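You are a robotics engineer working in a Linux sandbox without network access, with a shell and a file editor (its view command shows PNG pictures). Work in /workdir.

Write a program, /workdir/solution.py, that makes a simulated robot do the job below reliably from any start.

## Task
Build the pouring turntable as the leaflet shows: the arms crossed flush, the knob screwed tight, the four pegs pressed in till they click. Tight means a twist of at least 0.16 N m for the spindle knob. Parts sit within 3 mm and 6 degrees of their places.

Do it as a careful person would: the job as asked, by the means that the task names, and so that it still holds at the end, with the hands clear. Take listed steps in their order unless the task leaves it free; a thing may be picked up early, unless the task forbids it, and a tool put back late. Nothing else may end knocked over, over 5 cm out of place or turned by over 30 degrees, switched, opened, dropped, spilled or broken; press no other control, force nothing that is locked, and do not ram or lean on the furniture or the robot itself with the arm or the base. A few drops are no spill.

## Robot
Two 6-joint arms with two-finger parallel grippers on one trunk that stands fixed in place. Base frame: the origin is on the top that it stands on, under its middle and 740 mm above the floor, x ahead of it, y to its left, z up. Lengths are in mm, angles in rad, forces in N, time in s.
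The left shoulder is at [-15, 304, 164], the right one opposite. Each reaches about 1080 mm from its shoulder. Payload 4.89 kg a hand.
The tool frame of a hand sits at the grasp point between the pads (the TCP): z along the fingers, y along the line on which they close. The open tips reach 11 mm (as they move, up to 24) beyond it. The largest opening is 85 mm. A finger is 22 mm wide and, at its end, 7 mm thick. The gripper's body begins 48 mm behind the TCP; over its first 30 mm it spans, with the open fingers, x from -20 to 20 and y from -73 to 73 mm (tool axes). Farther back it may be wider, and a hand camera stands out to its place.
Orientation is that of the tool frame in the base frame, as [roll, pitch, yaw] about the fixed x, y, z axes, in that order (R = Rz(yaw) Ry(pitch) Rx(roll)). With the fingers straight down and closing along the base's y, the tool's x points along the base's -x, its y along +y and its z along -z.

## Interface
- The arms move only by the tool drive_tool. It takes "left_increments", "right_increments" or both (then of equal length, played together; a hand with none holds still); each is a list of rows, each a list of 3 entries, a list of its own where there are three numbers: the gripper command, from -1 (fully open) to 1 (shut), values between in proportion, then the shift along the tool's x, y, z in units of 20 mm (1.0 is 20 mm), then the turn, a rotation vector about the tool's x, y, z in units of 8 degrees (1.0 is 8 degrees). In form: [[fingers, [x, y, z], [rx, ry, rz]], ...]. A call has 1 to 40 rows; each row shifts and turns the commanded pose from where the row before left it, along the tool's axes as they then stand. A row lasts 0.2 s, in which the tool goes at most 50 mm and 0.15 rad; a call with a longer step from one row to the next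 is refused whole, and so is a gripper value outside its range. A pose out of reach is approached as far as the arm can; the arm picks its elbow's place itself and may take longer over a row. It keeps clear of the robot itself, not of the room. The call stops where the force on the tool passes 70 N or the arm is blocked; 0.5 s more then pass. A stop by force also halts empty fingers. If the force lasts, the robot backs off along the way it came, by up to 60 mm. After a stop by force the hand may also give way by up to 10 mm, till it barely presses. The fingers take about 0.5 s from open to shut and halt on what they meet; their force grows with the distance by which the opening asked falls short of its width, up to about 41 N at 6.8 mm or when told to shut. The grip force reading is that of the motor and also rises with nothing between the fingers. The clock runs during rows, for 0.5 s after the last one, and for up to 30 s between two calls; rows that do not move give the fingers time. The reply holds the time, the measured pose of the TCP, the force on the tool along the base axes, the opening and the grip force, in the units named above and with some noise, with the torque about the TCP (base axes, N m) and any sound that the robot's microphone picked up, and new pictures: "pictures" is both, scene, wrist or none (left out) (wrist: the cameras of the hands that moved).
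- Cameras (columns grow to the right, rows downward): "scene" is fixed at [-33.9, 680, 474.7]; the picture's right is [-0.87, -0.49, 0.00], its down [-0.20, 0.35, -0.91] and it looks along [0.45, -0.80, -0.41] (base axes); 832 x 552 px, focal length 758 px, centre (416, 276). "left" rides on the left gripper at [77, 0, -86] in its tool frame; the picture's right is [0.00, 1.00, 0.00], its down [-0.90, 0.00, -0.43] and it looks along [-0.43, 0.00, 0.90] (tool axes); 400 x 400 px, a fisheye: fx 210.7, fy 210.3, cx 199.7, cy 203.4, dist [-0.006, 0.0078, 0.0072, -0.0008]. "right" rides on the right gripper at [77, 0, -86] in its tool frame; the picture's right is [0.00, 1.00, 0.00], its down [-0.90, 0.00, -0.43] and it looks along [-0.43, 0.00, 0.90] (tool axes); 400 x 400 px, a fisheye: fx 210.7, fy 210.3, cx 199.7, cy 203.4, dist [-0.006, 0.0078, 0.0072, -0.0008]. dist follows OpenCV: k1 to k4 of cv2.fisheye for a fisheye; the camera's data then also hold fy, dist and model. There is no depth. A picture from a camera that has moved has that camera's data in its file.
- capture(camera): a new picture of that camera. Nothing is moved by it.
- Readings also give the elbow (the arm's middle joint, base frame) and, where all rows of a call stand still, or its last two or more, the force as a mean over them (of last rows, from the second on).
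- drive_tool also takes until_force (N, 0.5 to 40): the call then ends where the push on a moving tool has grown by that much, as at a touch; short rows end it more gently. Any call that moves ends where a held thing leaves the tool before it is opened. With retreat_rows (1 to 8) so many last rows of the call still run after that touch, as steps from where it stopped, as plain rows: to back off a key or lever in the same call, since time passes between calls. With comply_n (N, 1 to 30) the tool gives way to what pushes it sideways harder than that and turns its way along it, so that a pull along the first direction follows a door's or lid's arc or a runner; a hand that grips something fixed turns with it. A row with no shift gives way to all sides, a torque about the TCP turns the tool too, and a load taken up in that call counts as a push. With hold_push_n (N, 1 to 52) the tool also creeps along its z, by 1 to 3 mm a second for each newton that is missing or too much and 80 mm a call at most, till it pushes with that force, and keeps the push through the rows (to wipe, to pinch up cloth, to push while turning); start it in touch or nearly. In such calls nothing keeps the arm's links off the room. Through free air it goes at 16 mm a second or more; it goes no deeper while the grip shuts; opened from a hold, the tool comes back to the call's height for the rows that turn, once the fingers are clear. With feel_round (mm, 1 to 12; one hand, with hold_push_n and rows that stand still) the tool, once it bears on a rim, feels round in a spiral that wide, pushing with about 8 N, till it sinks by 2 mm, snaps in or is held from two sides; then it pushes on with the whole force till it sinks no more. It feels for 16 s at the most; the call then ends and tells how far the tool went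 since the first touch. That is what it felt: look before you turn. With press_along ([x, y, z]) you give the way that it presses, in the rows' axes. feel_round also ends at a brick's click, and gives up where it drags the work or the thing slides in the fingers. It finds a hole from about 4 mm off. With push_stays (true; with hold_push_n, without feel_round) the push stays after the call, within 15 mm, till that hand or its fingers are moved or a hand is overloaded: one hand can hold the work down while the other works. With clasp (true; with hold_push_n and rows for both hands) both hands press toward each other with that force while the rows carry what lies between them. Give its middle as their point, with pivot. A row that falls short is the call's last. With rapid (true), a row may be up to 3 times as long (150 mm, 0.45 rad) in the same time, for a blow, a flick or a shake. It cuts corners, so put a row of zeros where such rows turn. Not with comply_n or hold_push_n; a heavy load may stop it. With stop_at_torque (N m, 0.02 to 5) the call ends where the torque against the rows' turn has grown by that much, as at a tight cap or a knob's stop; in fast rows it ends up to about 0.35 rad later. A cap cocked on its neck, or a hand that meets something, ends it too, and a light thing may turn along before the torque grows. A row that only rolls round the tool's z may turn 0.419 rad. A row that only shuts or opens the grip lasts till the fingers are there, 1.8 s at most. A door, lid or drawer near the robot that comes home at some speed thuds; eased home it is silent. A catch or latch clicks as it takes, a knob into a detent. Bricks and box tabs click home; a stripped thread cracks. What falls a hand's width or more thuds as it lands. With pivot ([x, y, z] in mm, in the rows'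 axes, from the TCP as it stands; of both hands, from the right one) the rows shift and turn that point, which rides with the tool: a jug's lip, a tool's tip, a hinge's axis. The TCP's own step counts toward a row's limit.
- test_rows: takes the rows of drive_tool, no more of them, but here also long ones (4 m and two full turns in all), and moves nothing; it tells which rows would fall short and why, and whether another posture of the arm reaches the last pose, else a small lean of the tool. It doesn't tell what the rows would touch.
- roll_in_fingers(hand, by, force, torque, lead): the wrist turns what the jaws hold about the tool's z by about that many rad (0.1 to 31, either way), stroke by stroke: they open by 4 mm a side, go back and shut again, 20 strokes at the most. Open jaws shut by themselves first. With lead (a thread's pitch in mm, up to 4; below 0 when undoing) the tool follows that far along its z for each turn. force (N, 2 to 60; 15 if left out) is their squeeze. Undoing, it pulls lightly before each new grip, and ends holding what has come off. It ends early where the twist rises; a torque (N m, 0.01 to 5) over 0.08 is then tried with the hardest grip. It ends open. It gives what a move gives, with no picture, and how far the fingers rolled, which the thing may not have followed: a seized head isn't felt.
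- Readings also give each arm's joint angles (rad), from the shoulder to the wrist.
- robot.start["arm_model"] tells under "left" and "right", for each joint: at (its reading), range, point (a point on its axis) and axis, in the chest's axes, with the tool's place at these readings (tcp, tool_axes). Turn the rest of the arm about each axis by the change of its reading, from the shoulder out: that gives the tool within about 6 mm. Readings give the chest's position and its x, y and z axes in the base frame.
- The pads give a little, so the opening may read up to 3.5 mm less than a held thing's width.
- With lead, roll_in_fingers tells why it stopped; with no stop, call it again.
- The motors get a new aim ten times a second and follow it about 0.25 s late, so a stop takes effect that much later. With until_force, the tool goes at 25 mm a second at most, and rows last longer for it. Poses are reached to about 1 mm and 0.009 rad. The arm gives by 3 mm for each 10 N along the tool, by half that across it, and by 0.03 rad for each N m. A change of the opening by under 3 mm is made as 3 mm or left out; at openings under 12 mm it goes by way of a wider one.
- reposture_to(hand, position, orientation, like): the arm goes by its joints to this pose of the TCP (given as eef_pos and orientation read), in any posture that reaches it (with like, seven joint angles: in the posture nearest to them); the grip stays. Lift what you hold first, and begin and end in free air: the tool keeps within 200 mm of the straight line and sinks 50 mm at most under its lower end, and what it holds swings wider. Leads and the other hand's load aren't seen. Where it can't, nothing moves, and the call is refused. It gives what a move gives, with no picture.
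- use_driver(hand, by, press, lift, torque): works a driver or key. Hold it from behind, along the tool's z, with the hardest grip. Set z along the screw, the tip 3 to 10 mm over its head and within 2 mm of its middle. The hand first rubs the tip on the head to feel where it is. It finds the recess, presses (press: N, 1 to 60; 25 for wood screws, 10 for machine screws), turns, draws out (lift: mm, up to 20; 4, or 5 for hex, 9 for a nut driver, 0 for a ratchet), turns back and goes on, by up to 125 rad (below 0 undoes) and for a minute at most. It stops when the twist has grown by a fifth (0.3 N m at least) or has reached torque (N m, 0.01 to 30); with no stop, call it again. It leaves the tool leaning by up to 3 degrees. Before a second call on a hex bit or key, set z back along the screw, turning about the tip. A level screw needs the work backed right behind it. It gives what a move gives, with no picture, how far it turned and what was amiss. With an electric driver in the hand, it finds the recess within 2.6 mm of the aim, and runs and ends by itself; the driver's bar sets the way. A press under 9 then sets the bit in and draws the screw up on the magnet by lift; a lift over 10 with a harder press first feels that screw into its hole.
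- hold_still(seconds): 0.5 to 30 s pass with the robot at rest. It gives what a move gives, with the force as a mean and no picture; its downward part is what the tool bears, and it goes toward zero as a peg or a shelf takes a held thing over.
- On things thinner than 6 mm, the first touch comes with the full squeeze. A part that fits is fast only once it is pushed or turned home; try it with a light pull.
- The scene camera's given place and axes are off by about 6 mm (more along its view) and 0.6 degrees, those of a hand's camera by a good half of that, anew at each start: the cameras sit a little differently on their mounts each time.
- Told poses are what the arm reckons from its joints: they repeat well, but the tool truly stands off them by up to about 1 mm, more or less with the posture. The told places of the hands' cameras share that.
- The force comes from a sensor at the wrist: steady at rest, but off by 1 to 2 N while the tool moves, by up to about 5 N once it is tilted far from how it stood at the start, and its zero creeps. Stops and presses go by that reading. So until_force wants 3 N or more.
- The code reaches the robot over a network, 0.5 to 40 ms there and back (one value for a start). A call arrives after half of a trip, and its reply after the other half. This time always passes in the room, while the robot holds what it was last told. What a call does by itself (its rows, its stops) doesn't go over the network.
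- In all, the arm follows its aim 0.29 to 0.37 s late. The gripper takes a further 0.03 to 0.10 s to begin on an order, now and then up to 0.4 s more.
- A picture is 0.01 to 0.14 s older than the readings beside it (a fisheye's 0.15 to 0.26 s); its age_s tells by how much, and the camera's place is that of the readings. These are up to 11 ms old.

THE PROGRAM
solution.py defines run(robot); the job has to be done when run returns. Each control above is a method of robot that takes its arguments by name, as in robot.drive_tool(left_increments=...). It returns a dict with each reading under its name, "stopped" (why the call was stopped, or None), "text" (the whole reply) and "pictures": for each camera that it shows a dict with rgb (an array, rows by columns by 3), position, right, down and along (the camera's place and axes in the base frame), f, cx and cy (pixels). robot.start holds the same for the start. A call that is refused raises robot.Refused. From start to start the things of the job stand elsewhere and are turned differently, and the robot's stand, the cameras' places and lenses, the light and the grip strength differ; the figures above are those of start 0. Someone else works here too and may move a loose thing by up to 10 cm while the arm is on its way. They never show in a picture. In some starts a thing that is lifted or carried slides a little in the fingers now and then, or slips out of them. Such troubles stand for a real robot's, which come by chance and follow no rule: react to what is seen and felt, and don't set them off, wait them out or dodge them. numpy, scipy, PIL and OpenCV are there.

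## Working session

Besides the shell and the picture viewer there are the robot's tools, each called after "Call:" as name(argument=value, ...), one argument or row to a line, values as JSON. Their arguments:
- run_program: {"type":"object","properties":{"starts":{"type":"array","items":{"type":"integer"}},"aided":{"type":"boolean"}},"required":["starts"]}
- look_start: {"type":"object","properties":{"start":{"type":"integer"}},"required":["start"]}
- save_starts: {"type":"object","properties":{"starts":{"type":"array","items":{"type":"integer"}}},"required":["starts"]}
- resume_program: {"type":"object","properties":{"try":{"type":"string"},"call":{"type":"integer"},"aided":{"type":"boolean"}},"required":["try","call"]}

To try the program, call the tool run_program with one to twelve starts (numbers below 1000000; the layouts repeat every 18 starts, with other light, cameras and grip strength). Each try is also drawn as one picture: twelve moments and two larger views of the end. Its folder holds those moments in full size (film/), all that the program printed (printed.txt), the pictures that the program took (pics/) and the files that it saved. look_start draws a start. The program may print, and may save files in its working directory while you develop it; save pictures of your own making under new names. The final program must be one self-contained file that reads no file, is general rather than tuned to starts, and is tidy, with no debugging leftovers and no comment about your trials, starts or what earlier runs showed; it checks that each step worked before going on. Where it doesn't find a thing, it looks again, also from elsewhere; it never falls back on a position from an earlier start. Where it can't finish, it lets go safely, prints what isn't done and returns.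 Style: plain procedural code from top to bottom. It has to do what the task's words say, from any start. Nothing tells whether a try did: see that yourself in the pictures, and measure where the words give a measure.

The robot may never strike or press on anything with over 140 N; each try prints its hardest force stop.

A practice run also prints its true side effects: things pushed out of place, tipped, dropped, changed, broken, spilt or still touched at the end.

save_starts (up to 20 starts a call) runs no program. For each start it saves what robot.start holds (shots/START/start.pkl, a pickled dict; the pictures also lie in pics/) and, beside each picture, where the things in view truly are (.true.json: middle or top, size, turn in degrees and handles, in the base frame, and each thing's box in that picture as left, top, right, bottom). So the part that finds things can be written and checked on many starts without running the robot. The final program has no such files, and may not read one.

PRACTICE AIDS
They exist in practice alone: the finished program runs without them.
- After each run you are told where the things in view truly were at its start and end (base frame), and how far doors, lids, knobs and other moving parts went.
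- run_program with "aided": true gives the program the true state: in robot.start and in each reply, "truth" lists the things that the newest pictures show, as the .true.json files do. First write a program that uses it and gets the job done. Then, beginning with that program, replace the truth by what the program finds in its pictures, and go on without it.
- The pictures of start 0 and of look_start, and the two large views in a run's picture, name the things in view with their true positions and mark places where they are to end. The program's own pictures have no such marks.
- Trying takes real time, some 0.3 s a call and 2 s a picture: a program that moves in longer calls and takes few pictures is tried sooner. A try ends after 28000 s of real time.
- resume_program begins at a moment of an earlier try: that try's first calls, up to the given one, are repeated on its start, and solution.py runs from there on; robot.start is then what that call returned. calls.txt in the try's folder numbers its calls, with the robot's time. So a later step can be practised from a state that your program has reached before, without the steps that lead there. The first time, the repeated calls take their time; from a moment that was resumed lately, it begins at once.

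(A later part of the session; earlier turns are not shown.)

```bash
cd /workdir && cat src/b_vision.py src/d_find.py
```

```text
# ---------------------------------------------------------------- pictures

def told_mount(reading):
    """The hand camera's place in the tool's frame, as the robot tells it."""
    picture = reading['pictures']['left']
    camera = place(picture['position'])
    axes = np.array([picture['right'], picture['down'], picture['along']], float).T
    camera[:3, :3] = Rotation.from_matrix(axes).as_matrix()
    return inverse(tool_place(reading)) @ camera


def make_view(reading):
    """What is needed of a reply's hand picture: its lens, the tool, colours and gradients."""
    picture = reading['pictures']['left']
    rgb = cv2.GaussianBlur(np.asarray(picture['rgb'], np.float32), (0, 0), 0.6)
    if state['white'] is None:
        pixels = rgb[20:230, 60:340].reshape(-1, 3)
        state['white'] = np.median(pixels[pixels.sum(1) >= np.median(pixels.sum(1))], 0)
    slopes = [cv2.Scharr(rgb, -1, dx, 1 - dx, scale=1 / 32) for dx in (1, 0)]
    return {'lens': picture, 'rgb': rgb, 'slopes': slopes, 'tool': tool_place(reading),
            'gap': reading['left_finger_gap']}


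def camera_place(view, mount=None):
    return view['tool'] @ (state['mount'] if mount is None else mount)


def project(view, points, mount=None):
    local = apply(inverse(camera_place(view, mount)), points)
    lens = view['lens']
    off_axis = np.hypot(local[..., 0], local[..., 1]) + 1e-9
    angle = np.arctan2(off_axis, local[..., 2])
    bent = angle * (1 + sum(k * angle ** (2 * i + 2) for i, k in enumerate(lens['dist'])))
    return local[..., :2] * (bent / off_axis)[..., None] * [lens['f'], lens['fy']] + [lens['cx'], lens['cy']]


def in_sight(view, points):
    """Which points lie in the picture and not behind the gripper."""
    pixels = project(view, points)
    inside = (np.abs(pixels - 200).max(-1) < 195) & (np.linalg.norm(pixels - 200, axis=-1) < 212)
    to_tool = inverse(view['tool'])
    eye, local = apply(to_tool, camera_place(view)[:3, 3]), apply(to_tool, points)
    run = np.maximum(eye[0] - local[..., 0], 1e-6)
    for face in (12, 0, -12):
        share = (eye[0] - face) / run
        y, z = (eye[i] + share * (local[..., i] - eye[i]) for i in (1, 2))
        finger = (np.abs(y) > view['gap'] / 2 - 1.5) & (np.abs(y) < view['gap'] / 2 + 45 - z)
        palm = z < np.where(np.abs(y) > 7, -25, -53)
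        inside &= ~((share < 1.02) & (z < finger_reach(view['gap']) + 2) & (finger | palm))
    return inside


def finger_reach(opening):
    """How far the fingertips stand out beyond the TCP."""
    return np.interp(opening, [20, 40, 56, 70, 85], [24, 22.5, 20, 16.5, 11.5])


def sample(image, pixels):
    count = pixels.size // 2
    block = np.resize(pixels.astype(np.float32), (count // 256 + 1, 256, 2))
    return cv2.remap(image, block, None, cv2.INTER_CUBIC).reshape(-1, 3)[:count].reshape(*pixels.shape[:-1], 3)


def likeness(name, rgb):
    """How much a colour, taken against the table's, is that of the part: 0 to 1."""
    logs = np.log(np.maximum(rgb, 4) / state['white'])
    red, blue, light = logs[..., 0] - logs[..., 1], logs[..., 2] - logs[..., 1], logs.mean(-1)

    def ramp(value, none, full):
        return np.clip((value - none) / (full - none), 0, 1)

    grey = ramp(np.hypot(red + 0.03, blue - 0.05), 0.3, 0.18)
    if name == FOOT:
        return ramp(blue, 0.12, 0.2) * ramp(light, -0.25, -0.5) * ramp(red, -0.5, -0.3)
    if name == TEAL:
        return ramp(red, -0.25, -0.45) * ramp(blue, 0.35, 0.22)
    if name == HUB:
        return ramp(blue, -0.25, -0.45) * ramp(red, 0.6, 0.45) * ramp(red, 0, 0.1)
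    if name == PEG:
        return ramp(red, 0.35, 0.55) * ramp(blue, -0.1, -0.25)
    if name == BEARING:
        return ramp(red, 0.08, 0.3) * ramp(blue + 0.3 * red, -0.15, -0.02)
    if name == COLLAR:
        return grey * ramp(light, -1.0, 0.2)
    return grey * ramp(light, -0.4, -1.2)


def top_view(view, name, middle, half, step):
    """The part's likeness over a level square about middle, and that square's points."""
    ticks = np.arange(-half, half + step / 2, step)
    points = np.stack(np.broadcast_arrays(ticks[None, :], ticks[:, None], 0.0), -1) + middle
    seen = in_sight(view, points)
    return likeness(name, sample(view['rgb'], project(view, points))) * seen, seen, points


def candidates(view, name, middle, half):
    """The likeliest places of an upright part at middle's height, within half of middle."""
    length, width, _ = SIZE[name]
    step = 3 if width > 60 or name in ARMS else 1.5
    border = int((length / 2 + 12) / step)
    image, seen, points = top_view(view, name, middle, half + border * step, step)
    image, seen = image.astype(np.float32), seen.astype(np.float32)
    y, x = np.mgrid[-border:border + 1, -border:border + 1] * step
    yaws = np.radians(np.arange(-90, 90, 3)) if name in ARMS else [0.0]
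    scores = []
    for yaw in yaws:
        along, across = x * np.cos(yaw) + y * np.sin(yaw), y * np.cos(yaw) - x * np.sin(yaw)
        if name in ARMS:
            outside = np.maximum(np.abs(along) - length / 2, np.abs(across) - width / 2)
        else:
            outside = np.hypot(x, y) - width / 2
        body = (outside < -1) & ((np.hypot(x, y) > 7) | (name not in (BEARING, COLLAR)))
        zones = [body, (outside > 3) & (outside < 11)]
        if name == COLLAR:
            zones[1] = zones[1] + 12.0 * (np.hypot(x, y) < 4.5)
        means = []
        for zone in zones:
            kernel = (zone / zone.sum()).astype(np.float32)
            means.append(cv2.filter2D(image, -1, kernel) / np.maximum(cv2.filter2D(seen, -1, kernel), 0.6))
        scores.append((means[0] - means[1])[border:-border, border:-border])
    best, which = np.max(scores, 0), np.argmax(scores, 0)
    peaks = np.argwhere((best >= cv2.dilate(best, np.ones((9, 9)))) & (best > 0.08))
    peaks = sorted(map(tuple, peaks), key=lambda peak: -best[peak])[:6]
    return [place(points[border:, border:][peak], (0, 0, yaws[which[peak]])) for peak in peaks]


# ---------------------------------------------------------------- fitting a part's edges

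def edge_points(name, eye):
    """Points on the edges that show from eye, and the edges' directions, in the part's frame."""
    if name == TEAL:
        return [values * TURNED_OVER for values in edge_points(BLACK, eye * TURNED_OVER)]
    half = np.array(SIZE[name]) / 2
    if name == BLACK:
        corners = np.array([(x, y, z) for x in (-1, 1) for y in (-1, 1) for z in (-1, 1)]) * half
    else:
        corners = np.vstack([circle(0, radius, z, 8 if name == KNOB else 72) for radius, z in RIMS[name]])
    look = corners.mean(0) - eye
    side = np.linalg.svd(look[None])[2][1:]
    flat = (corners - eye) @ side.T / ((corners - eye) @ look)[:, None]
    loop = corners[cv2.convexHull((flat * 1e5).astype(np.float32), returnPoints=False).ravel()]
    steps = np.roll(loop, -1, 0) - loop
    ends = np.cumsum(np.linalg.norm(steps, axis=1))
    count = 120 if half[0] > 60 else 56
    stations = (np.arange(count) + 0.5) * ends[-1] / count
    index = np.searchsorted(ends, stations)
    directions = [steps[index] / np.linalg.norm(steps[index], axis=1)[:, None]]
    points = [loop[index] + steps[index] - directions[0] * (ends[index] - stations)[:, None]]
    if name in (BEARING, COLLAR):
        points, directions = [points[0][::3]], [directions[0][::3]]
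    for x, radius, z in CIRCLES.get(name, []) if abs(eye[2]) > half[2] + 0.2 * np.hypot(*eye[:2]) else []:
        points.append(circle(x, radius, np.sign(eye[2]) * z, 24))
        directions.append(np.cross([0, 0, 1], circle(0, 1, 0, 24)))
    walls = (-NOTCH / 2, NOTCH / 2)
    if name == BLACK and eye[2] > half[2]:
        points.append([(x, y, half[2]) for x in walls for y in np.linspace(-10, 10, 8)])
        directions.append([(0, 1, 0)] * 16)
    if name == BLACK and abs(eye[1]) > 1.5 * abs(eye[2]):
        points.append([(x, np.sign(eye[1]) * half[1], z) for x in walls for z in np.linspace(2, 7, 8)])
        directions.append([(0, 0, 1)] * 16)
    points = np.vstack(points)
    if name == BLACK:
        points[(np.abs(points[:, 0]) < NOTCH / 2) & (points[:, 2] > 0), 2] = 0
    return points, np.vstack(directions)


def edge_normals(view, points, directions):
    """The pixels of points on edges, and the edges' normals in the picture."""
    pixels = project(view, points)
    along = project(view, points + 0.1 * directions) - pixels
    return pixels, along[:, ::-1] * [1, -1] / (np.linalg.norm(along, axis=1)[:, None] + 1e-9)


def edge_strength(view, pixels, normals):
    """The colour's slope across the edges, less that along them, at rows of pixels for each."""
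    right, down = (sample(slope, pixels) for slope in view['slopes'])
    x, y = normals[:, None, :1], normals[:, None, 1:]
    return np.linalg.norm(right * x + down * y, axis=-1), np.linalg.norm(right * y - down * x, axis=-1)


def match_edges(view, name, where, reach, search=0):
    """Pairs the edge points with the picture's edges within reach, after the best common shift."""
    points, directions = edge_points(name, apply(inverse(where), camera_place(view)[:3, 3]))
    keep = in_sight(view, apply(where, points))
    if name in ARMS and KNOB not in state['to do']:
        keep &= np.abs(points[:, 0]) > 30
    points = points[keep]
    pixels, normals = edge_normals(view, apply(where, points), directions[keep] @ where[:3, :3].T)
    if len(points) < 12:
        return points[:0], pixels[:0], normals[:0], np.zeros(0, bool)
    if search:
        shifts = np.mgrid[-search:search + 1, -search:search + 1].reshape(2, -1).T
        across, along = edge_strength(view, pixels[:, None] + shifts, normals)
        score = (np.maximum(across - along, 0) / (across + 8)).mean(0)
        pixels = pixels + shifts[np.argmax(score - 0.002 * np.linalg.norm(shifts, axis=1))]
    offsets = np.arange(-reach - 0.25, reach + 0.3, 0.25)
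    across, along = edge_strength(view, pixels[:, None] + offsets[:, None] * normals[:, None], normals)
    peak = (across[:, 1:-1] >= across[:, :-2]) & (across[:, 1:-1] > across[:, 2:])
    merit = peak * across[:, 1:-1] / (across[:, 1:-1] + 8) * np.exp(-0.3 * (offsets[1:-1] / reach) ** 2)
    rows, best = np.arange(len(points)), merit.argmax(1) + 1
    before, top, after = (across[rows, best + i] for i in (-1, 0, 1))
    offset = offsets[best] + 0.125 * np.clip((before - after) / (before - 2 * top + after - 1e-9), -1, 1)
    clear = peak[rows, best - 1] & (top > 3) & (top > 1.3 * along[rows, best])
    return points, pixels + offset[:, None] * normals, normals, clear


def edge_errors(view, where, match, mount=None):
    points, pixels, normals, _ = match
    return ((project(view, apply(where, points), mount) - pixels) * normals).sum(1)


def fit(name, guess, views, slack, search=5):
    """The place near guess that best explains the edges, and the share of them that it explains.

    slack tells how far the place may shift along and turn about level axes that follow its heading.
    """
    slack, change, where = np.array(slack, float), np.zeros(6), guess
    free, level = slack > 0, levelled(guess)
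    lean = inverse(level) @ guess

    def moved(values):
        change[free] = values * slack[free]
        return level @ place(change[:3], change[3:]) @ lean

    def errors(values):
        found = np.concatenate([edge_errors(view, moved(values), match)[match[3]]
                                for view, match in zip(views, matches)])
        softened = np.sign(found) * scale * np.sqrt(np.log1p((found / scale) ** 2))
        return np.concatenate([softened / (0.08 * np.sqrt(len(found))), values])

    values = np.zeros(free.sum())
    for reach, scale, shift in ((2.5, 1.5, search), (2.0, 0.6, 0), (1.25, 0.35, 0)):
        matches = [match_edges(view, name, where, reach, shift) for view in views]
        if sum(match[3].sum() for match in matches) < 12:
            return guess, 0.0
        values = least_squares(errors, values, max_nfev=25, xtol=1e-4, ftol=1e-4).x
        where = moved(values)
    good = [match[3] & (np.abs(edge_errors(view, where, match)) < 0.8) for view, match in zip(views, matches)]
    return where, float(np.concatenate(good).mean())


def slid_along(view, name, where, reach):
    """An arm's place shifted along it to where its holes and ends show best."""
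    points, directions = edge_points(name, apply(inverse(where), camera_place(view)[:3, 3]))
    crosswise = np.abs(directions[:, 0]) < 0.98
    shifts = np.arange(-reach, reach + 0.1, 0.5)[:, None] * [1, 0, 0]
    tried = apply(where, points[crosswise] + shifts[:, None]).reshape(-1, 3)
    pixels, normals = edge_normals(view, tried, np.tile(directions[crosswise] @ where[:3, :3].T, (len(shifts), 1)))
    across, along = edge_strength(view, pixels[:, None], normals)
    scores = (np.maximum(across - along, 0) / (across + 5))[:, 0] * in_sight(view, tried)
    return where @ place(shifts[scores.reshape(len(shifts), -1).mean(1).argmax()])


def coloured(view, name, where):
    """The mean likeness over the part's upper face."""
    if name in ARMS:
        points = apply(shifted(where, (0, 0, SIZE[name][2] / 2)), np.linspace([-100, 0, 0], [100, 0, 0], 20))
    else:
        radius, z = RIMS[name][-1]
        points = apply(where, circle(0, 0.7 * radius, z, 20))
    points = points[in_sight(view, points)]
    return float(likeness(name, sample(view['rgb'], project(view, points))).mean()) if len(points) > 3 else 0.0


def fit_mount(views, foot, depth):
    """How the hand camera sits on the tool, from views of the foot's rim and a guess of depth.

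    Gives the edges' mean error in pixels (1 at most), the camera's place in the tool's frame and the foot's place.
    """
    scale = np.array([3, 3, 5, 0.01, 0.01, 0.01, 10, 10])
    told = told_mount(state['robot'].start)

    def places(values):
        values = values * scale
        return told @ place(values[:3], values[3:6]), shifted(foot, [*values[6:], 0])

    def errors(values):
        mount, where = places(values)
        found = [edge_errors(view, where, match, mount)[match[3]] for view, match in zip(views, matches)]
        return np.concatenate(found + [0.3 * values])

    values = np.array([0, 0, depth, 0, 0, 0, 0, 0]) / scale
    for reach, search in ((3, 10), (2.5, 0), (1.5, 0)):
        state['mount'], where = places(values)
        matches = [match_edges(view, FOOT, where, reach, search) for view in views]
        values = least_squares(errors, values, loss='soft_l1', f_scale=0.3).x
    mount, where = places(values)
    misses = [np.where(match[3], edge_errors(view, where, match, mount), 1) for view, match in zip(views, matches)]
    return float(np.minimum(np.abs(np.concatenate(misses)), 1).mean()), mount, where


# ---------------------------------------------------------------- finding things

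def lookout(spot, **options):
    return look(way_to(down(spot[:3], spot[3])), **options)


def view_middle(view, z):
    """The point at height z in the middle of the picture's free part."""
    eye = camera_place(view)
    ray = eye[:3, :3] @ (0, -0.3, 1)
    return eye[:3, 3] + ray * (z - eye[2, 3]) / ray[2]


def best_fit(name, guesses, view, slack, search):
    """The best of the fits from some guesses; the knob's eight corners may point any way."""
    if name == KNOB:
        guesses = [guess @ place(turn=(0, 0, turn)) for guess in guesses for turn in np.radians([0, 15, 30])]
        slack = (*slack[:5], 0.2)
    return max((fit(name, guess, [view], slack, search) for guess in guesses), key=lambda result: result[1])


def fit_in_plane(name, guess, view, search=5):
    """Fits a part that has guess's height and lean, within some pixels of guess."""
    if name not in ARMS:
        return best_fit(name, [guess], view, (5, 5, 0, 0, 0, 0), search)
    slack = (5, 5, 0, 0, 0, 0.06)
    best, level = (guess, 0.0), levelled(guess)
    for side, turn in itertools.product((0, -7, 7), (0, -0.05, 0.05)):
        where = fit(name, level @ place((0, side, 0), (0, 0, turn)) @ inverse(level) @ guess, [view], slack, search)[0]
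        found = fit(name, slid_along(view, name, where, 16 * search), [view], slack, 0)
        best = max(best, found, key=lambda result: result[1])
        if best[1] > 0.8:
            break
    return best


def fit_loose(name, guess, view, search=5):
    """Fits a part near guess: lying as guess does, or else askew or on its side if that explains much more."""
    where, quality = fit_in_plane(name, guess, view, search)
    if quality > 0.8 or coloured(view, name, where) < 0.15:
        return where, quality
    level = levelled(where)
    ray = camera_place(view)[:3, 3] - level[:3, 3]
    leans = [(0.3, 0, 0), (-0.3, 0, 0), (0, 0.08, 0), (0, -0.08, 0)] if name in ARMS else circle(0, 0.3, 0, 6)
    guesses = [shifted(level, ray * rise / ray[2]) @ place(turn=lean) for rise in (0, 8, 20) for lean in leans]
    on_side = at_height(levelled(guess), TRAY_FLOOR + SIZE[name][1] / 2)
    fits = [fit_in_plane(name, on_side @ place(turn=(roll, 0, 0)), view, search)
            for roll in (-np.pi / 2, np.pi / 2) if name in ARMS]
    slack = (5, 5, 6, 0.2, 0.05, 0.06) if name in ARMS else (5, 5, 6, 0.2, 0.2, 0)
    fits.append(best_fit(name, guesses + [result[0] for result in fits], view, slack, search))
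    askew = max(fits, key=lambda result: result[1])
    return askew if askew[1] > max(quality + 0.12, 0.7) and askew[0][2, 3] > 0 else (where, quality)


def spot_parts(view, name, floor):
    """The places of the parts of one kind that show in a view, the surest first."""
    height = SIZE[name][2]
    top = RIMS[name][-1][1] if name in RIMS else height / 2
    found = []
    for guess in candidates(view, name, view_middle(view, floor + height / 2 + top), 200):
        fitting = fit_loose if name == state['to do'][0] and not found else fit_in_plane
        where, quality = fitting(name, shifted(guess, (0, 0, -top)), view)
        if quality > 0.62 and coloured(view, name, where) > (0.3 if name in ARMS else 0.6):
            found.append((quality, where))
    kept = []
    for _, where in sorted(found, key=lambda item: -item[0]):
        if all(distance(where, other) > 12 for other in kept):
            kept.append(where)
    return kept


def note_parts(view):
    """Takes in where the loose parts lie that show in a view."""
    for name in dict.fromkeys(state['to do']):
        found = [where for where in spot_parts(view, name, 7 if name == PEG else TRAY_FLOOR)
                 if np.linalg.norm(where[:2, 3] - state['foot'][:2, 3]) > 20]
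        if name == PEG:
            found += [old for old in state['loose'][name] if all(distance(old, new) > 12 for new in found)]
        if found:
            state['loose'][name] = found if name == PEG else found[:1]


def find_part(name):
    """Takes a part's place from the notes, or else looks for it, beginning near where it was last seen."""
    near = state['last seen'].get(name, LOOKOUTS[1 if name in ARMS else 2][:2])
    for spot in sorted(LOOKOUTS, key=lambda spot: np.linalg.norm(np.subtract(spot[:2], near))):
        if state['loose'][name]:
            break
        note_parts(lookout(spot, opening=85))
    if not state['loose'][name]:
        raise Unfinished(f"the {name} can't be found")
    where = state['loose'][name].pop(0)
    state['last seen'][name] = where[:2, 3]
    return where


def find_foot():
    for spot in LOOKOUTS:
        view = lookout(spot)
        for guess in candidates(view, FOOT, view_middle(view, 12), 200):
            where, quality = fit(FOOT, at_height(guess, 49), [view], (10, 10, 10, 0, 0, 0))
            if quality > 0.6 and coloured(view, FOOT, where) > 0.4:
                state['foot'] = at_height(where, 49)
                return
    raise Unfinished("the foot can't be found")


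def calibrate_camera():
    """Looks at the foot from all round to learn how the camera sits on the hand."""
    for _ in range(3):
        state['mount'] = told_mount(state['robot'].start)
        find_foot()
        views = []
        for yaw, lean, reach, side in ((0, 0, 120, 0), (0, -0.35, 125, 0), (-1, 0, 200, 0), (-2, 0.3, 150, 0),
                                       (-3, 0, 125, 0), (-2, 0, 125, 50), (-1, 0, 125, -50), (0, 0, 200, 0),
                                       (1, 0, 130, 0)):
            goal = down((*state['foot'][:2, 3], 0), yaw, lean) @ place((0, side, -reach))
            views.append(look([goal]))
        fits = [fit_mount(views, state['foot'], depth) for depth in (-9, -6, -3, 0, 3, 6, 9)]
        error, state['mount'], state['foot'] = min(fits, key=lambda result: result[0])
        if error < 0.28:
            return
    raise Unfinished("the hand's camera can't be calibrated")


def see_foot(view):
    """Brings the foot's place up to date; tells whether it shows where it was."""
    where, quality = fit(FOOT, state['foot'], [view], (4, 4, 0, 0, 0, 0), 6)
    if quality > 0.45:
        state['foot'] = where
    return quality > 0.45
```

```bash
cd /workdir && cat src/e_steps.py
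```

```text
# ---------------------------------------------------------------- picking up

def grip_at(name, where, yaw):
    """The tool's place for taking a part. An arm is taken square to its upper face, its middle under the camera."""
    if name not in ARMS:
        return down(where[:3, 3], yaw) @ place((0, 0, -GRIP_HEIGHT[name]))
    up = max((sign * where[:3, axis] for sign in (-1, 1) for axis in (1, 2)), key=lambda normal: normal[2])
    lean = np.cross((0, 0, 1), up) / np.sinc(np.arccos(min(up[2], 1)) / np.pi)
    return place(where[:3, 3], lean) @ down((0, 0, 0), yaw) @ place((-ARM_GRIP, 0, -GRIP_HEIGHT[name]))


def finger_room(name, where, yaw):
    """How far each open finger would stay from the other loose parts."""
    fingers = apply(grip_at(name, where, yaw), [(0, side * (SIZE[name][1] / 2 + 13), 0) for side in (-1, 1)])
    room = np.full(2, 25.0)
    for other, places in state['loose'].items():
        for there in places:
            if distance(there, where) > 10:
                local = np.abs(apply(inverse(there), fingers)[:, :2])
                local[:, 0] = np.maximum(local[:, 0] - (SIZE[other][0] - SIZE[other][1]) / 2, 0)
                room = np.minimum(room, np.linalg.norm(local, axis=1) - SIZE[other][1] / 2 - 13)
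    return room


def choose_yaw(name, where, avoid):
    """A heading of the hand that reaches the part and leaves the fingers room."""
    if name in ARMS:
        yaws = [wrap(heading(where), np.pi), wrap(heading(where), np.pi) - np.pi]
    else:
        yaws = sorted(np.radians(np.arange(-255, 105, 15)),
                      key=lambda yaw: 6 * abs(yaw + np.pi / 2) - min(*finger_room(name, where, yaw), 15))
    period = 2 * np.pi if name in ARMS else np.pi
    yaws = sorted(yaws, key=lambda yaw: sum(abs(wrap(yaw - bad, period)) < 0.5 for bad in avoid))
    for yaw in yaws:
        grip = grip_at(name, where, yaw)
        if reachable(way_to(shifted(grip, (0, 0, 45))) + [grip]):
            return yaw
    raise Unfinished(f'the {name} lies out of reach')


def gripping(name):
    narrowest = SIZE[name][2 if name in ARMS else 1]
    return state['opening'] == 0 and narrowest - 5.5 < state['reading']['left_finger_gap'] < SIZE[name][1] + 3.5


def in_tool(name, view, where):
    """A part's place in the tool's frame, with its x turned as near to the hand's heading as its shape allows."""
    held = inverse(view['tool']) @ where
    turn = heading(down((0, 0, 0), 0) @ held)
    return held @ place(turn=(0, 0, (wrap(turn, np.pi) if name in ARMS else 0) - turn))


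def let_go(name):
    move([], opening=SIZE[name][1] + 14, rest=3)
    move([tool() @ place((0, 0, -20)), down((*tool()[:2, 3], 150), hand_yaw(tool()))], step=20, rest=0)


def draw_clear(where, yaw):
    """Spreads the fingers in the black arm's notch and draws it away from what lies close beside it."""
    room = finger_room(BLACK, where, yaw)
    away = grip_at(BLACK, where, yaw)[:3, 1] * 15 * np.sign(room[1] - room[0])
    notch = down(where[:3, 3], wrap(yaw, np.pi) - np.pi / 2) @ place((0, 0, -finger_reach(0) - 2.5))
    move(way_to(shifted(notch, (0, 0, 20))), opening=0)
    if not move([notch], step=5, rest=0, until_force=6)['stopped']:
        move([], opening=NOTCH - 9, rest=3)
        move([shifted(tool(), away)], step=4, until_force=10)
        move([], opening=0, rest=3)
    move([shifted(tool(), (0, 0, 45))])


def reach_round(name, where, blocked):
    """Brings the open fingers down round a part; gives its place if they are ready to close on it.

    blocked lists the hand's headings at which something was in the way.
    """
    yaw = choose_yaw(name, where, blocked)
    upright = grip_at(name, levelled(where), yaw)
    state['taken at'].setdefault(name, upright)
    above = look(way_to(shifted(upright, (0, 0, 45))), opening=SIZE[name][1] + (7 if blocked else 14))
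    where, quality = fit_loose(name, where, above, 10)
    if quality < 0.55 or coloured(above, name, where) < 0.15:
        return None
    if name in ARMS:
        yaw += wrap(heading(where) - yaw, np.pi)
    grip = grip_at(name, where, yaw)
    move([grip @ place((0, 0, -35))], rest=0)
    short = SHALLOW_GRIP if name in ARMS and len(blocked) > 1 else 0
    if move([grip @ place((0, 0, -short))], step=10, rest=0, until_force=8)['stopped']:
        blocked.append(yaw)
        move([tool() @ place((0, 0, -2))])
    near = look()
    where, quality = fit_loose(name, where, near, 3)
    raised = fit(name, where, [above, near], (3, 3, 3, 0, 0, 0), 0)[0]
    if abs(raised[2, 3] - where[2, 3]) > 2.5:
        where, quality = fit_in_plane(name, raised, near, 3)
    off = apply(inverse(tool()), grip_at(name, where, yaw)[:3, 3])
    centred = quality > 0.45 and np.linalg.norm(off[:2]) < 3
    if centred and off[2] < 2.5 + SHALLOW_GRIP * (len(blocked) > 1):
        return where
    move([tool() @ place((0, 0, -45))])
    if centred and name == BLACK and len(blocked) > 1 and min(finger_room(name, where, yaw)) < 0:
        draw_clear(where, yaw)
        blocked.clear()
    elif quality > 0.45:
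        state['loose'][name].insert(0, where)
    return None


def righting_turn(name, view, held):
    """How far a gripped arm has to be turned about its length to lie right way up."""
    upright = view['tool'] @ down(held[:3, 3], 0)
    on_side = view['gap'] < np.mean(SIZE[name][1:])
    handicaps = {-np.pi / 2: 0, np.pi / 2: 0} if on_side else {0: 0, np.pi: 0.08}
    return max(handicaps, key=lambda turn: fit_in_plane(name, upright @ place(turn=(-turn, 0, 0)), view, 2)[1]
               - handicaps[turn])


def turn_over(name, held, turn):
    """Has the right hand take a held arm by its end and turn it about its length; then sets it down."""
    move(way_to(down((*HANDOVER[:2], TRAVEL), np.pi / 2)) + [down(HANDOVER, np.pi / 2, HANDOVER_SLOPE)], step=25)
    end = tool() @ place(held[:3, 3] + (SIZE[name][0] / 2 - 11, 0, 0), (0, -np.pi / 2, 0))
    swing_right_arm(HELPING)
    move_right([end @ place((0, 0, -100)), end @ place((0, 0, -45))], opening=50, step=25)
    if gripping(name) and move_right([end], opening=50, step=8, rest=1) and move_right([], opening=0, rest=5):
        if state['reading']['right_finger_gap'] > SIZE[name][2] - 5:
            move([], opening=56, rest=3)
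            move_right([end @ place(turn=(0, 0, part)) for part in np.linspace(0, turn, 28)], opening=0, rest=2)
            move([], opening=0, rest=5)
    move_right([], opening=50, rest=4)
    move_right([tool_place(state['reading'], 'right') @ place((0, 0, -100))], opening=50, step=20)
    put_back(name)
    swing_right_arm(PARKED)


def pick_up(name):
    """Takes a part and lifts it a little; gives its place in the tool's frame.

    A part that lies askew, wrong way up or hemmed in is first laid properly where it came from.
    """
    blocked = []
    for _ in range(12):
        where = reach_round(name, find_part(name), blocked)
        if where is None:
            continue
        view = look(opening=0, rest=4)
        if not gripping(name) or view['gap'] > SIZE[name][1] + 1.2:
            blocked.append(hand_yaw(tool()))
            let_go(name)
            continue
        held = in_tool(name, view, fit_in_plane(name, where, view, 4)[0])
        turn = righting_turn(name, view, held) if name in ARMS else 0
        deep = held[2, 3] < GRIP_HEIGHT[name] + 4 or distance(tool(), state['taken at'][name]) < 15
        ready = deep and tilt(where) < 0.04 and not turn
        if ready:
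            state['taken at'][name] = tool()
        move([shifted(tool(), (0, 0, 20))], step=8, rest=0)
        if ready and gripping(name):
            return held
        if turn and gripping(name):
            turn_over(name, held, turn)
        else:
            put_back(name)
        blocked.clear()
    raise Unfinished(f"the {name} can't be picked up")


def see_held(name, view, held):
    """The part's place in the tool's frame, and whether it shows well. An arm that slides also dips."""
    before = view['tool'] @ held
    guesses = [shifted(before, (0, 0, -slide)) @ place(turn=(0, np.radians(dip) * (name in ARMS), 0))
               for slide, dip in ((0, 0), (2, -2), (4, -4), (6, -6), (-1.5, 3), (-3, 6))]
    where, quality = best_fit(name, guesses, view, (0.4, 0.4, 1.2, 0.003, 0.015, 0.01), 0)
    if quality < 0.6 or abs(where[2, 3] - before[2, 3]) < 1.3:
        where, quality = best_fit(name, [before], view, (1, 1, 0, 0, 0, 0.02), 0)
    return (in_tool(name, view, where) if quality > 0.5 else held), gripping(name) and quality > 0.5


def put_back(name):
    """Sets a held part down again where it was taken from; one that is stuck stays where it is."""
    if gripping(name) and not move([at_height(tool(), TRAVEL)], step=5, rest=0, until_force=15)['stopped']:
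        move(way_to(shifted(state['taken at'][name], (0, 0, 30))))
        move([state['taken at'][name]], step=5, rest=0, until_force=4)
        state['last seen'][name] = tool()[:2, 3]
    let_go(name)


# ---------------------------------------------------------------- the spindle

def on_spindle(z, yaw):
    return place((*state['foot'][:2, 3], z), (0, 0, yaw))


def carrying(held, where):
    """The tool's place that brings a held part to where."""
    return where @ inverse(held)


def see_arm(name, view, yaw):
    """An arm's place on the spindle, looked for about a heading and then all round; None if it doesn't show."""
    for span in (9, 90):
        guesses = [on_spindle(SEAT[name], yaw + turn) for turn in np.radians(np.arange(-span, span + 1, 3))]
        guesses = [guess for guess in guesses if coloured(view, name, guess) > 0.3]
        if guesses:
            where, quality = best_fit(name, guesses, view, (0.4, 0.4, 0.5, 0.005, 0.015, 0.06), 0)
            if quality > 0.45:
                return where
    return None


def hover_over_spindle(name, held, yaw):
    """Holds a part just over the spindle; gives its place in the tool's frame, or None if the grip is lost."""
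    top = SPINDLE_TOP + SIZE[name][2] / 2
    for _ in range(3):
        view = look(way_to(carrying(held, on_spindle(top + 25, yaw))))
        held, well_held = see_held(name, view, held)
        if not well_held:
            return None
        if not see_foot(view):
            find_foot()
            continue
        black = see_arm(BLACK, view, state['cross']) if name == TEAL else None
        if black is not None:
            state['cross'] = heading(black)
            yaw += wrap(state['cross'] + np.pi / 2 - yaw, np.pi)
        held, well_held = see_held(name, look([carrying(held, on_spindle(top + 6, yaw))]), held)
        move([carrying(held, on_spindle(top + 2, yaw))])
        return held if well_held else None
    raise Unfinished("the foot doesn't stay in sight")


def over_seat(name, held):
    return (tool() @ held)[2, 3] - SEAT[name]


def lower(name, held, force):
    """Lowers a held part toward its seat till it touches."""
    move([shifted(tool(), (0, 0, -4 - over_seat(name, held)))], step=2.5, rest=0, until_force=force)


def slide_down(name, held):
    """Works a part down the spindle, feeling round where it catches; gives its place in the tool's frame."""
    for attempt, force in enumerate((4, 7, 4, 4, 4)):
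        if attempt > 1:
            move([], rest=3, hold_push_n=6, feel_round=3)
        lower(name, held, force)
        held = see_held(name, look(), held)[0]
        if over_seat(name, held) < 2 or not gripping(name):
            break
    return held


def shows_seated(name, yaw):
    """Looks whether a part lies at its seat; one that shows higher up the spindle is noted as loose."""
    view = look(way_to(down(on_spindle(150, 0)[:3, 3], yaw)))
    see_foot(view)
    guesses = [on_spindle(z, yaw) for z in np.arange(SEAT[name], SPINDLE_TOP + 14, 3)]
    where, quality = best_fit(name, guesses, view, (0.5, 0.5, 2, 0, 0, 0.06 * (name in ARMS)), 0)
    if quality < 0.6 or coloured(view, name, where) < 0.3:
        return False
    if where[2, 3] > SEAT[name] + 2.5:
        state['loose'][name] = [where]
    return where[2, 3] <= SEAT[name] + 2.5


def thread_on(name):
    """Takes a ring or an arm and slides it down the spindle; tells whether it lies at its seat."""
    yaw = {BLACK: state['cross'], TEAL: state['cross'] + np.pi / 2}.get(name, -np.pi / 2)
    held = pick_up(name)
    for _ in range(3):
        held = hover_over_spindle(name, held, yaw)
        if held is None:
            break
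        held = slide_down(name, held)
        if not gripping(name):
            break
        if over_seat(name, held) < 2:
            let_go(name)
            return True
        move([shifted(tool(), (0, 0, SPINDLE_TOP + 25 - SEAT[name] - over_seat(name, held)))], step=8)
    put_back(name)
    return shows_seated(name, yaw)


def screw_on_knob():
    """Takes the knob, sets it on the thread and screws it down; tells whether it is tight."""
    yaw = -np.pi / 4
    held = hover_over_spindle(KNOB, pick_up(KNOB), yaw)
    if held is None:
        put_back(KNOB)
        shows_seated(KNOB, yaw)
        return False
    lower(KNOB, held, 4)
    turns = 0
    for _ in range(6):
        state['reading'] = state['robot'].roll_in_fingers(hand='left', by=12, lead=THREAD_PITCH, torque=KNOB_TORQUE)
        turns += state['reading']['fingers rolled'] / (2 * np.pi)
        tight = 'rose to the torque' in state['reading']['text']
        if tight:
            break
    let_go(KNOB)
    if not tight or (turns < LEAST_TURNS and not shows_seated(KNOB, yaw)):
        raise Unfinished("the knob doesn't screw down tight")
    return True


# ---------------------------------------------------------------- the pegs

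def hole_place(arm, yaw):
    """The top of the arm's end hole toward a heading, with x pointing outward."""
    flip = np.pi * (abs(wrap(heading(arm) - yaw)) > np.pi / 2)
    top = arm @ place(turn=(0, 0, flip)) @ place((PEG_CIRCLE, 0, SIZE[BLACK][2] / 2))
    return place((*top[:2, 3], ARM_TOP), (0, 0, heading(top)))


def peg_over(hole, held, out, z, lean):
    """The tool's place with the peg's tip out and z from the hole, its top leaning outward."""
    peg = hole @ place((out, 0, z), (0, np.radians(lean), 0)) @ place((0, 0, SIZE[PEG][2] / 2))
    return carrying(held, peg)


def choose_twist(hole, held):
    """A turn of the hand about the peg with which the arm reaches the hole."""
    for angle in np.radians([0, 25, -25, 50, -50]):
        twist = place(turn=(0, 0, angle))
        goals = [peg_over(hole, held @ twist, 0, z, lean) for z, lean in ((24, 0), (-7, PEG_LEAN), (-20, PRESS_LEAN))]
        if reachable(way_to(goals[0]) + goals[1:]):
            return twist
    raise Unfinished("a peg's hole is out of reach")


def tip_depth(held):
    return ARM_TOP - apply(tool() @ held, (0, 0, -SIZE[PEG][2] / 2))[2]


def force_in(frame):
    return frame[:3, :3].T @ state['reading']['left_force']


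def enter_hole(hole, held):
    """Dips the leaning stem's edge into the hole, slides it to the wall and rights it."""
    move([peg_over(hole, held, 2.5, 6, PEG_LEAN)], step=8, rest=2)
    zero = force_in(hole)
    move([peg_over(hole, held, 2.5, -5, PEG_LEAN)], step=3, rest=0)
    for out in np.arange(1.2, -2.5, -0.7):
        move([peg_over(hole, held, out, -6.5, PEG_LEAN)], loaded=True, rest=2)
        if force_in(hole)[0] - zero[0] > 3.5:
            break
    move([peg_over(hole, held, out + 0.6 * share, -6.5 - 2.5 * share, PEG_LEAN + (PRESS_LEAN - PEG_LEAN) * share)
          for share in np.linspace(0, 1, 8)[1:]], loaded=True)
    move([peg_over(hole, held, out + 1, -18, PRESS_LEAN)], step=2, loaded=True, rest=0, until_force=4)
    move([], rest=2)
    return tip_depth(held) - 0.45 * (force_in(hole)[2] - zero[2]) > 8.5


def press_home():
    """Presses the peg down step by step; tells whether it clicked."""
    for _ in range(12):
        reading = move([shifted(state['aim'], (0, 0, -2))], loaded=True, rest=2)
        if 'snap' in reading['text']:
            return True
        if reading['left_force'][2] > 24:
            break
    return False


def find_hole(quarter, view=None):
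    """The hole at a quarter of the cross, brought up to date by a view if its arm shows there."""
    name, yaw = ARMS[quarter % 2], state['cross'] + quarter * np.pi / 2
    arm = None if view is None else see_arm(name, view, yaw)
    if arm is not None:
        state['cross'] += wrap(heading(arm) - yaw, np.pi)
    return hole_place(on_spindle(SEAT[name], yaw) if arm is None else arm, yaw)


def set_peg(quarter):
    """Takes a peg and presses it into the hole at a quarter of the cross; tells whether it clicked."""
    held = pick_up(PEG)
    for _ in range(8):
        expected = find_hole(quarter)
        twist = choose_twist(expected, held)
        view = look(way_to(peg_over(expected, held @ twist, 0, 24, 0)))
        held, well_held = see_held(PEG, view, held)
        if not well_held:
            break
        if not see_foot(view):
            find_foot()
            continue
        hole = find_hole(quarter, view)
        if distance(hole, expected) > 15:
            continue
        if enter_hole(hole, held @ twist) and press_home():
            move([shifted(state['aim'], (0, 0, 16))], step=3, loaded=True)
            let_go(PEG)
            return True
        move([shifted(state['aim'], (0, 0, 30))], step=5, loaded=True, rest=0)
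    put_back(PEG)
    return False


# ---------------------------------------------------------------- the job

def fit_part(name):
    """One go at the next part; tells whether it then sits in its place."""
    if name == PEG:
        return set_peg(len(state['to do']) - 2)
    return screw_on_knob() if name == KNOB else thread_on(name)


def build():
    move(way_out('left'), step=15)
    move(way_to(down(LOOKOUTS[0][:3], 0)))
    move_right(way_out('right'), step=15)
    swing_right_arm(PARKED)
    calibrate_camera()
    while state['to do']:
        name = state['to do'][0]
        if not any(fit_part(name) for _ in range(4)):
            raise Unfinished(f"the {name} doesn't go into its place")
        state['to do'].pop(0)


def run(robot):
    order = [BEARING, HUB, BLACK, TEAL, COLLAR, KNOB, PEG, PEG, PEG, PEG]
    state.update({'robot': robot, 'reading': robot.start, 'opening': 85, 'white': None, 'cross': -np.pi / 4,
                  'to do': order, 'loose': {name: [] for name in order}, 'last seen': {}, 'taken at': {}})
    try:
        build()
    except (Unfinished, robot.Refused) as trouble:
        print(f"Not finished: {trouble}. Still to fit: {', '.join(state['to do'])}.")
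        if gripping(state['to do'][0]):
            put_back(state['to do'][0])
    move(way_to(down(REST, 0)))
```

```bash
cd /workdir && head -75 runs/033_start75/log.txt | cut -c1-220; cat mk.sh; cat dev/res.py; cat dev/b3.py dev/b4.py; cat dev/drop2.py; ls runs/033_start75
```

```text
>> fit_part [teal arm]
  >> thread_on [teal arm]
    >> pick_up [teal arm]
        #1 drive [3, 'wrist'] t274 [319.8, 270.5, 200.7] y0.2 F[0.2, -0.6, -0.2] gap85.2
             fit upright teal arm [<337.9,240.5,12.0 h12.4 t0.0>, 0.48] col 0.90
             fit upright teal arm [<328.5,235.5,17.0 h12.4 t90.0>, 0.82] col 1.00
             fit upright teal arm [<328.2,235.4,17.0 h12.4 t90.0>, 0.92] col 1.00
             fit loose teal arm [<328.2,235.4,17.0 h12.4 t90.0>, 0.92] col 1.00
        == spot_parts [view, teal arm, 4] -> [<328.2,235.4,17.0 h12.4 t90.0>]
        == spot_parts [view, nylon collar, 4] -> []
        == spot_parts [view, knob, 4] -> []
        == spot_parts [view, peg, 7] -> []
      == find_part [teal arm] -> <328.2,235.4,17.0 h12.4 t90.0>
      >> reach_round [teal arm, <328.2,235.4,17.0 h12.4 t90.0>, []]
          #2 test_rows every row is in reach
        == choose_yaw [teal arm, <328.2,235.4,17.0 h12.4 t90.0>, []] -> 0.22
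        #3 drive [7, 'wrist'] t278 [359.1, 242.3, 79.5] y12.2 F[0.1, -0.2, 0.1] gap40.0
             truth teal arm [328.0, 236.0, 17.0] yaw -168.0 tilt 90 in tool [31.4  0.2 62.7]
           fit upright teal arm [<327.5,235.5,17.0 h12.4 t90.0>, 0.87] col 0.98
           fit loose teal arm [<327.5,235.5,17.0 h12.4 t90.0>, 0.87] col 0.98
        #4 drive [1] t279 [358.7, 242.1, 70.2] y12.5 F[0.7, -0.2, 0.2] gap40.0
        #5 drive [4, 8] t281 [358.8, 242.2, 34.7] y12.5 F[0.7, -0.3, 0.6] gap40.0
        #6 drive [2, 'wrist'] t282 [358.8, 242.2, 34.7] y12.5 F[0.6, -0.4, 0.8] gap40.0
             truth teal arm [328.0, 236.0, 17.0] yaw -168.0 tilt 90 in tool [31.4  0.7 17.7]
           fit upright teal arm [<327.2,235.4,17.0 h12.3 t90.0>, 0.85] col 0.99
           fit loose teal arm [<327.2,235.4,17.0 h12.3 t90.0>, 0.85] col 0.99
      << reach_round  -> <327.2,235.4,17.0 h12.3 t90.0>
      #7 drive [4, 'wrist'] t284 [358.8, 242.2, 34.8] y12.5 F[0.3, -0.9, 0.5] gap16.0
           truth teal arm [328.0, 235.0, 17.0] yaw -168.0 tilt 90 in tool [31.6 -0.4 17.8]
         fit upright teal arm [<327.3,235.4,17.0 h12.3 t90.0>, 0.77] col 0.99
           fit upright teal arm [<327.3,235.4,17.0 h12.3 t90.0>, 0.77] col 0.99
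           fit upright teal arm [<328.0,235.3,17.0 h12.6 t90.0>, 0.62] col 0.99
      == righting_turn [teal arm, view, <32.3,0.2,17.8 h-179.8 t90.0>] -> -1.57
      #8 drive [3] t286 [358.7, 242.1, 54.9] y12.5 F[0.5, -0.5, -1.6] gap16.0
      >> turn_over [teal arm, <32.3,0.2,17.8 h-179.8 t90.0>, -1.57]
        #9 drive [21] t291 [279.2, 200.7, 149.2] y89.6 F[1.2, -1.2, 0.4] gap16.0
        #10 drive [31] t298 [279.0, 200.8, 149.2] y89.6 F[1.1, -1.3, 0.1] gap16.0
             R [371.4, -95.5, 235.5] F[0.2, 0.7, 0.3] gap85.2 q[0.504, -0.112, 0.0, 1.963, 1.852, 1.573, -0.199] elbow[15.1, -437.0, 586.3]
        #11 drive [16] t302 [279.1, 200.9, 149.2] y89.6 F[1.1, -1.4, 0.0] gap16.0
             R [277.6, 38.3, 262.1] F[-0.8, -1.2, -0.2] gap50.0 q[0.504, -0.227, 0.0, 2.367, 2.672, 0.838, -0.85] elbow[-27.1, -459.8, 578.2]
        #12 drive [7] t304 [279.1, 200.8, 149.2] y89.6 F[1.2, -1.1, -0.1] gap16.0
             R [278.7, 72.9, 232.3] F[-0.8, -1.8, 0.0] gap50.0 q[0.59, -0.065, 0.0, 2.351, 2.882, 0.883, -0.754] elbow[33.2, -429.8, 588.0]
        #13 drive [5] t306 [279.0, 200.9, 149.2] y89.5 F[0.7, -0.7, -0.7] gap16.0
             R [278.7, 72.8, 232.4] F[-0.7, -2.2, 0.1] gap16.0 q[0.59, -0.066, 0.0, 2.351, 2.882, 0.883, -0.754] elbow[33.2, -429.8, 588.0]
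        #14 drive [3] t307 [279.2, 200.9, 149.2] y89.6 F[1.4, -1.2, 0.9] gap56.0
        #15 drive [36] t315 [279.2, 200.9, 149.2] y89.6 F[1.4, -1.2, 1.0] gap56.0
             R [277.3, 73.5, 232.3] F[-0.7, -1.4, 0.4] gap16.0 q[0.595, -0.066, 0.0, 2.349, 2.88, 0.888, -2.328] elbow[33.2, -429.8, 588.0]
        #16 drive [5] t317 [279.1, 200.9, 149.1] y89.3 F[0.3, -1.8, 1.9] gap26.0
        #17 drive [4] t318 [279.1, 200.9, 148.8] y89.5 F[1.3, -1.3, 0.9] gap26.0
             R [277.6, 73.3, 233.1] F[-0.4, -1.3, -0.2] gap50.4 q[0.592, -0.065, 0.0, 2.353, 2.887, 0.88, -2.325] elbow[33.2, -429.8, 588.0]
        #18 drive [5] t320 [279.1, 200.8, 148.8] y89.5 F[1.2, -1.4, 0.9] gap26.0
             R [276.9, -3.3, 297.3] F[-0.8, -1.7, -0.2] gap50.4 q[0.379, -0.412, 0.0, 2.36, 2.375, 0.773, -2.578] elbow[-101.1, -476.0, 552.9]
        >> put_back [teal arm]
          #19 drive [5, 15] t322 [279.5, 201.2, 171.1] y89.5 F[1.3, -1.5, -1.4] gap26.0
          #20 drive [21] t327 [346.7, 237.6, 60.2] y1.3 F[0.4, -0.3, -0.5] gap26.0
          #21 drive [7, 4] t329 [347.0, 237.6, 30.2] y0.9 F[-0.8, 0.1, 1.7] gap26.0
          #22 drive [3] t330 [347.1, 237.7, 30.3] y0.9 F[0.4, -0.1, 0.3] gap40.4
          #23 drive [6] t332 [346.7, 237.7, 149.6] y0.9 F[0.4, -0.8, -0.6] gap40.4
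        << put_back  -> None
        #24 drive [40] t341 [346.7, 237.7, 149.4] y0.9 F[0.2, -0.8, -0.5] gap40.4
             R [-234.7, -755.3, 239.5] F[0.0, 0.2, 0.4] gap85.2 q[-2.599, -0.124, 0.0, 1.963, 1.841, 1.567, -2.765] elbow[108.0, -398.9, 586.2]
        #25 drive [1] t342 [346.8, 237.7, 149.4] y0.9 F[0.5, -0.8, -0.3] gap40.4
             R [-270.9, -726.6, 239.6] F[0.6, 0.2, 0.6] gap85.2 q[-2.698, -0.112, 0.0, 1.953, 1.841, 1.567, -2.761] elbow[106.0, -406.1, 585.8]
      << turn_over  -> None
        #26 drive [5, 'wrist'] t344 [320.5, 270.0, 199.5] y0.0 F[0.5, -0.4, 0.1] gap85.2
             fit upright teal arm [<316.5,237.3,12.0 h0.6 t0.0>, 0.82] col 0.98
        == spot_parts [view, teal arm, 4] -> [<316.5,237.3,12.0 h0.6 t0.0>]
        == spot_parts [view, nylon collar, 4] -> []
        == spot_parts [view, knob, 4] -> []
        == spot_parts [view, peg, 7] -> []
      == find_part [teal arm] -> <316.5,237.3,12.0 h0.6 t0.0>
      >> reach_round [teal arm, <316.5,237.3,12.0 h0.6 t0.0>, []]
          #27 test_rows every row is in reach
        == choose_yaw [teal arm, <316.5,237.3,12.0 h0.6 t0.0>, []] -> 0.01
        #28 drive [7, 'wrist'] t348 [348.2, 238.4, 75.3] y0.5 F[0.4, 0.0, 0.7] gap40.0
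#!/bin/sh
cd /workdir
cat src/a_head.py src/b_vision.py src/c_motion.py src/d_find.py src/e_steps.py > solution.py
[ "$1" = dev ] && cat dev/wrap.py $2 >> solution.py
python3 -m py_compile solution.py && wc -l solution.py
# res.py RUN CALL body.py -> dev/_r.py : restores the state and runs body()
exec(open('/workdir/dev/t0.py').read())
run,k=sys.argv[1],int(sys.argv[2]); C=load(run); c=C[k]
foot=[TR(C[i],FOOT) for i in C if i<=k and TR(C[i],FOOT)][-1][0]['centre']
blk=[TR(C[i],BLACK) for i in C if i<=k and TR(C[i],BLACK) and TR(C[i],BLACK)[0]['centre'][2]>60]
cross=np.radians((blk[-1][0]['yaw']+135)%180-135) if blk else -np.pi/4
gap=c['left_finger_gap']; n=c['todo'][0]
open('/workdir/dev/_r.py','w').write(f'''
def _run(robot):
    order=[BEARING,HUB,BLACK,TEAL,COLLAR,KNOB,PEG]
    state.update({{'robot':robot,'reading':robot.start,'opening':{0 if abs(gap-SIZE[n][1]+1)<3 else gap},'white':np.array({c['white'].tolist()}),'cross':{cross},
      'to do':{c['todo']},'loose':{{n:[] for n in order}},'last seen':{{}},'mount':np.array({c['mount'].tolist()}),'foot':place({foot})}})
    state['aim']=tool(); state['taken at']={{n:tool() for n in order}}
    body()
'''+open(sys.argv[3]).read())
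def body():
    print(fit_part(BLACK))
def body():
    state['taken at'][TEAL]=grip_at(TEAL,place((315,237,12)),np.radians(1))
    state['opening']=85
    print(fit_part(TEAL))

# ---- practice only: let the arms go on the way, many times
def build():
    move(way_out('left'))
    move(way_to(down(LOOKOUTS[0][:3], 0))); swing_right_arm(PARKED); calibrate_camera()
    rng=np.random.default_rng(int(abs(state['robot'].start['left_eef_pos'][1])*10))
    out=[]
    try:
      for name in (BLACK,TEAL):
        state['to do']=[name]+[n for n in (TEAL,COLLAR,KNOB,PEG) if n!=name]
        for i in range(7):
            held=pick_up(name)
            home=state.setdefault('home'+name,state['taken at'][name])
            if distance(home,tool())>45:
                state['taken at'][name]=home; put_back(name); held=pick_up(name)
            yaw=state['cross']+(name==TEAL)*np.pi/2
            rows=rows_through(tool(),way_to(carrying(held,on_spindle(130,yaw))),0,40)
            k=int(rng.integers(1,7))
            for r in rows[k:]: r[0]=grip_command(SIZE[name][1]+12)
            log('DROP',name,k)
            state['reading']=state['robot'].drive_tool(left_increments=rows[:k+3])
            r=move([],opening=0,rest=4,pictures='both')
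            t=[(t['centre'],t['tilt']) for t in r.get('truth',[]) if t['name']==name]
            log('DROPPED',t); out.append(f"{name[0]}{k}:"+(f"{t[0][1]}/{t[0][0][2]:.0f}" if t else '?'))
            put_back(name)
        held=pick_up(name); state['taken at'][name]=home; put_back(name)
    finally: print(' '.join(out))
calls.pkl
calls.txt
film
film.png
log.txt
pics
printed.txt
solution.py
```

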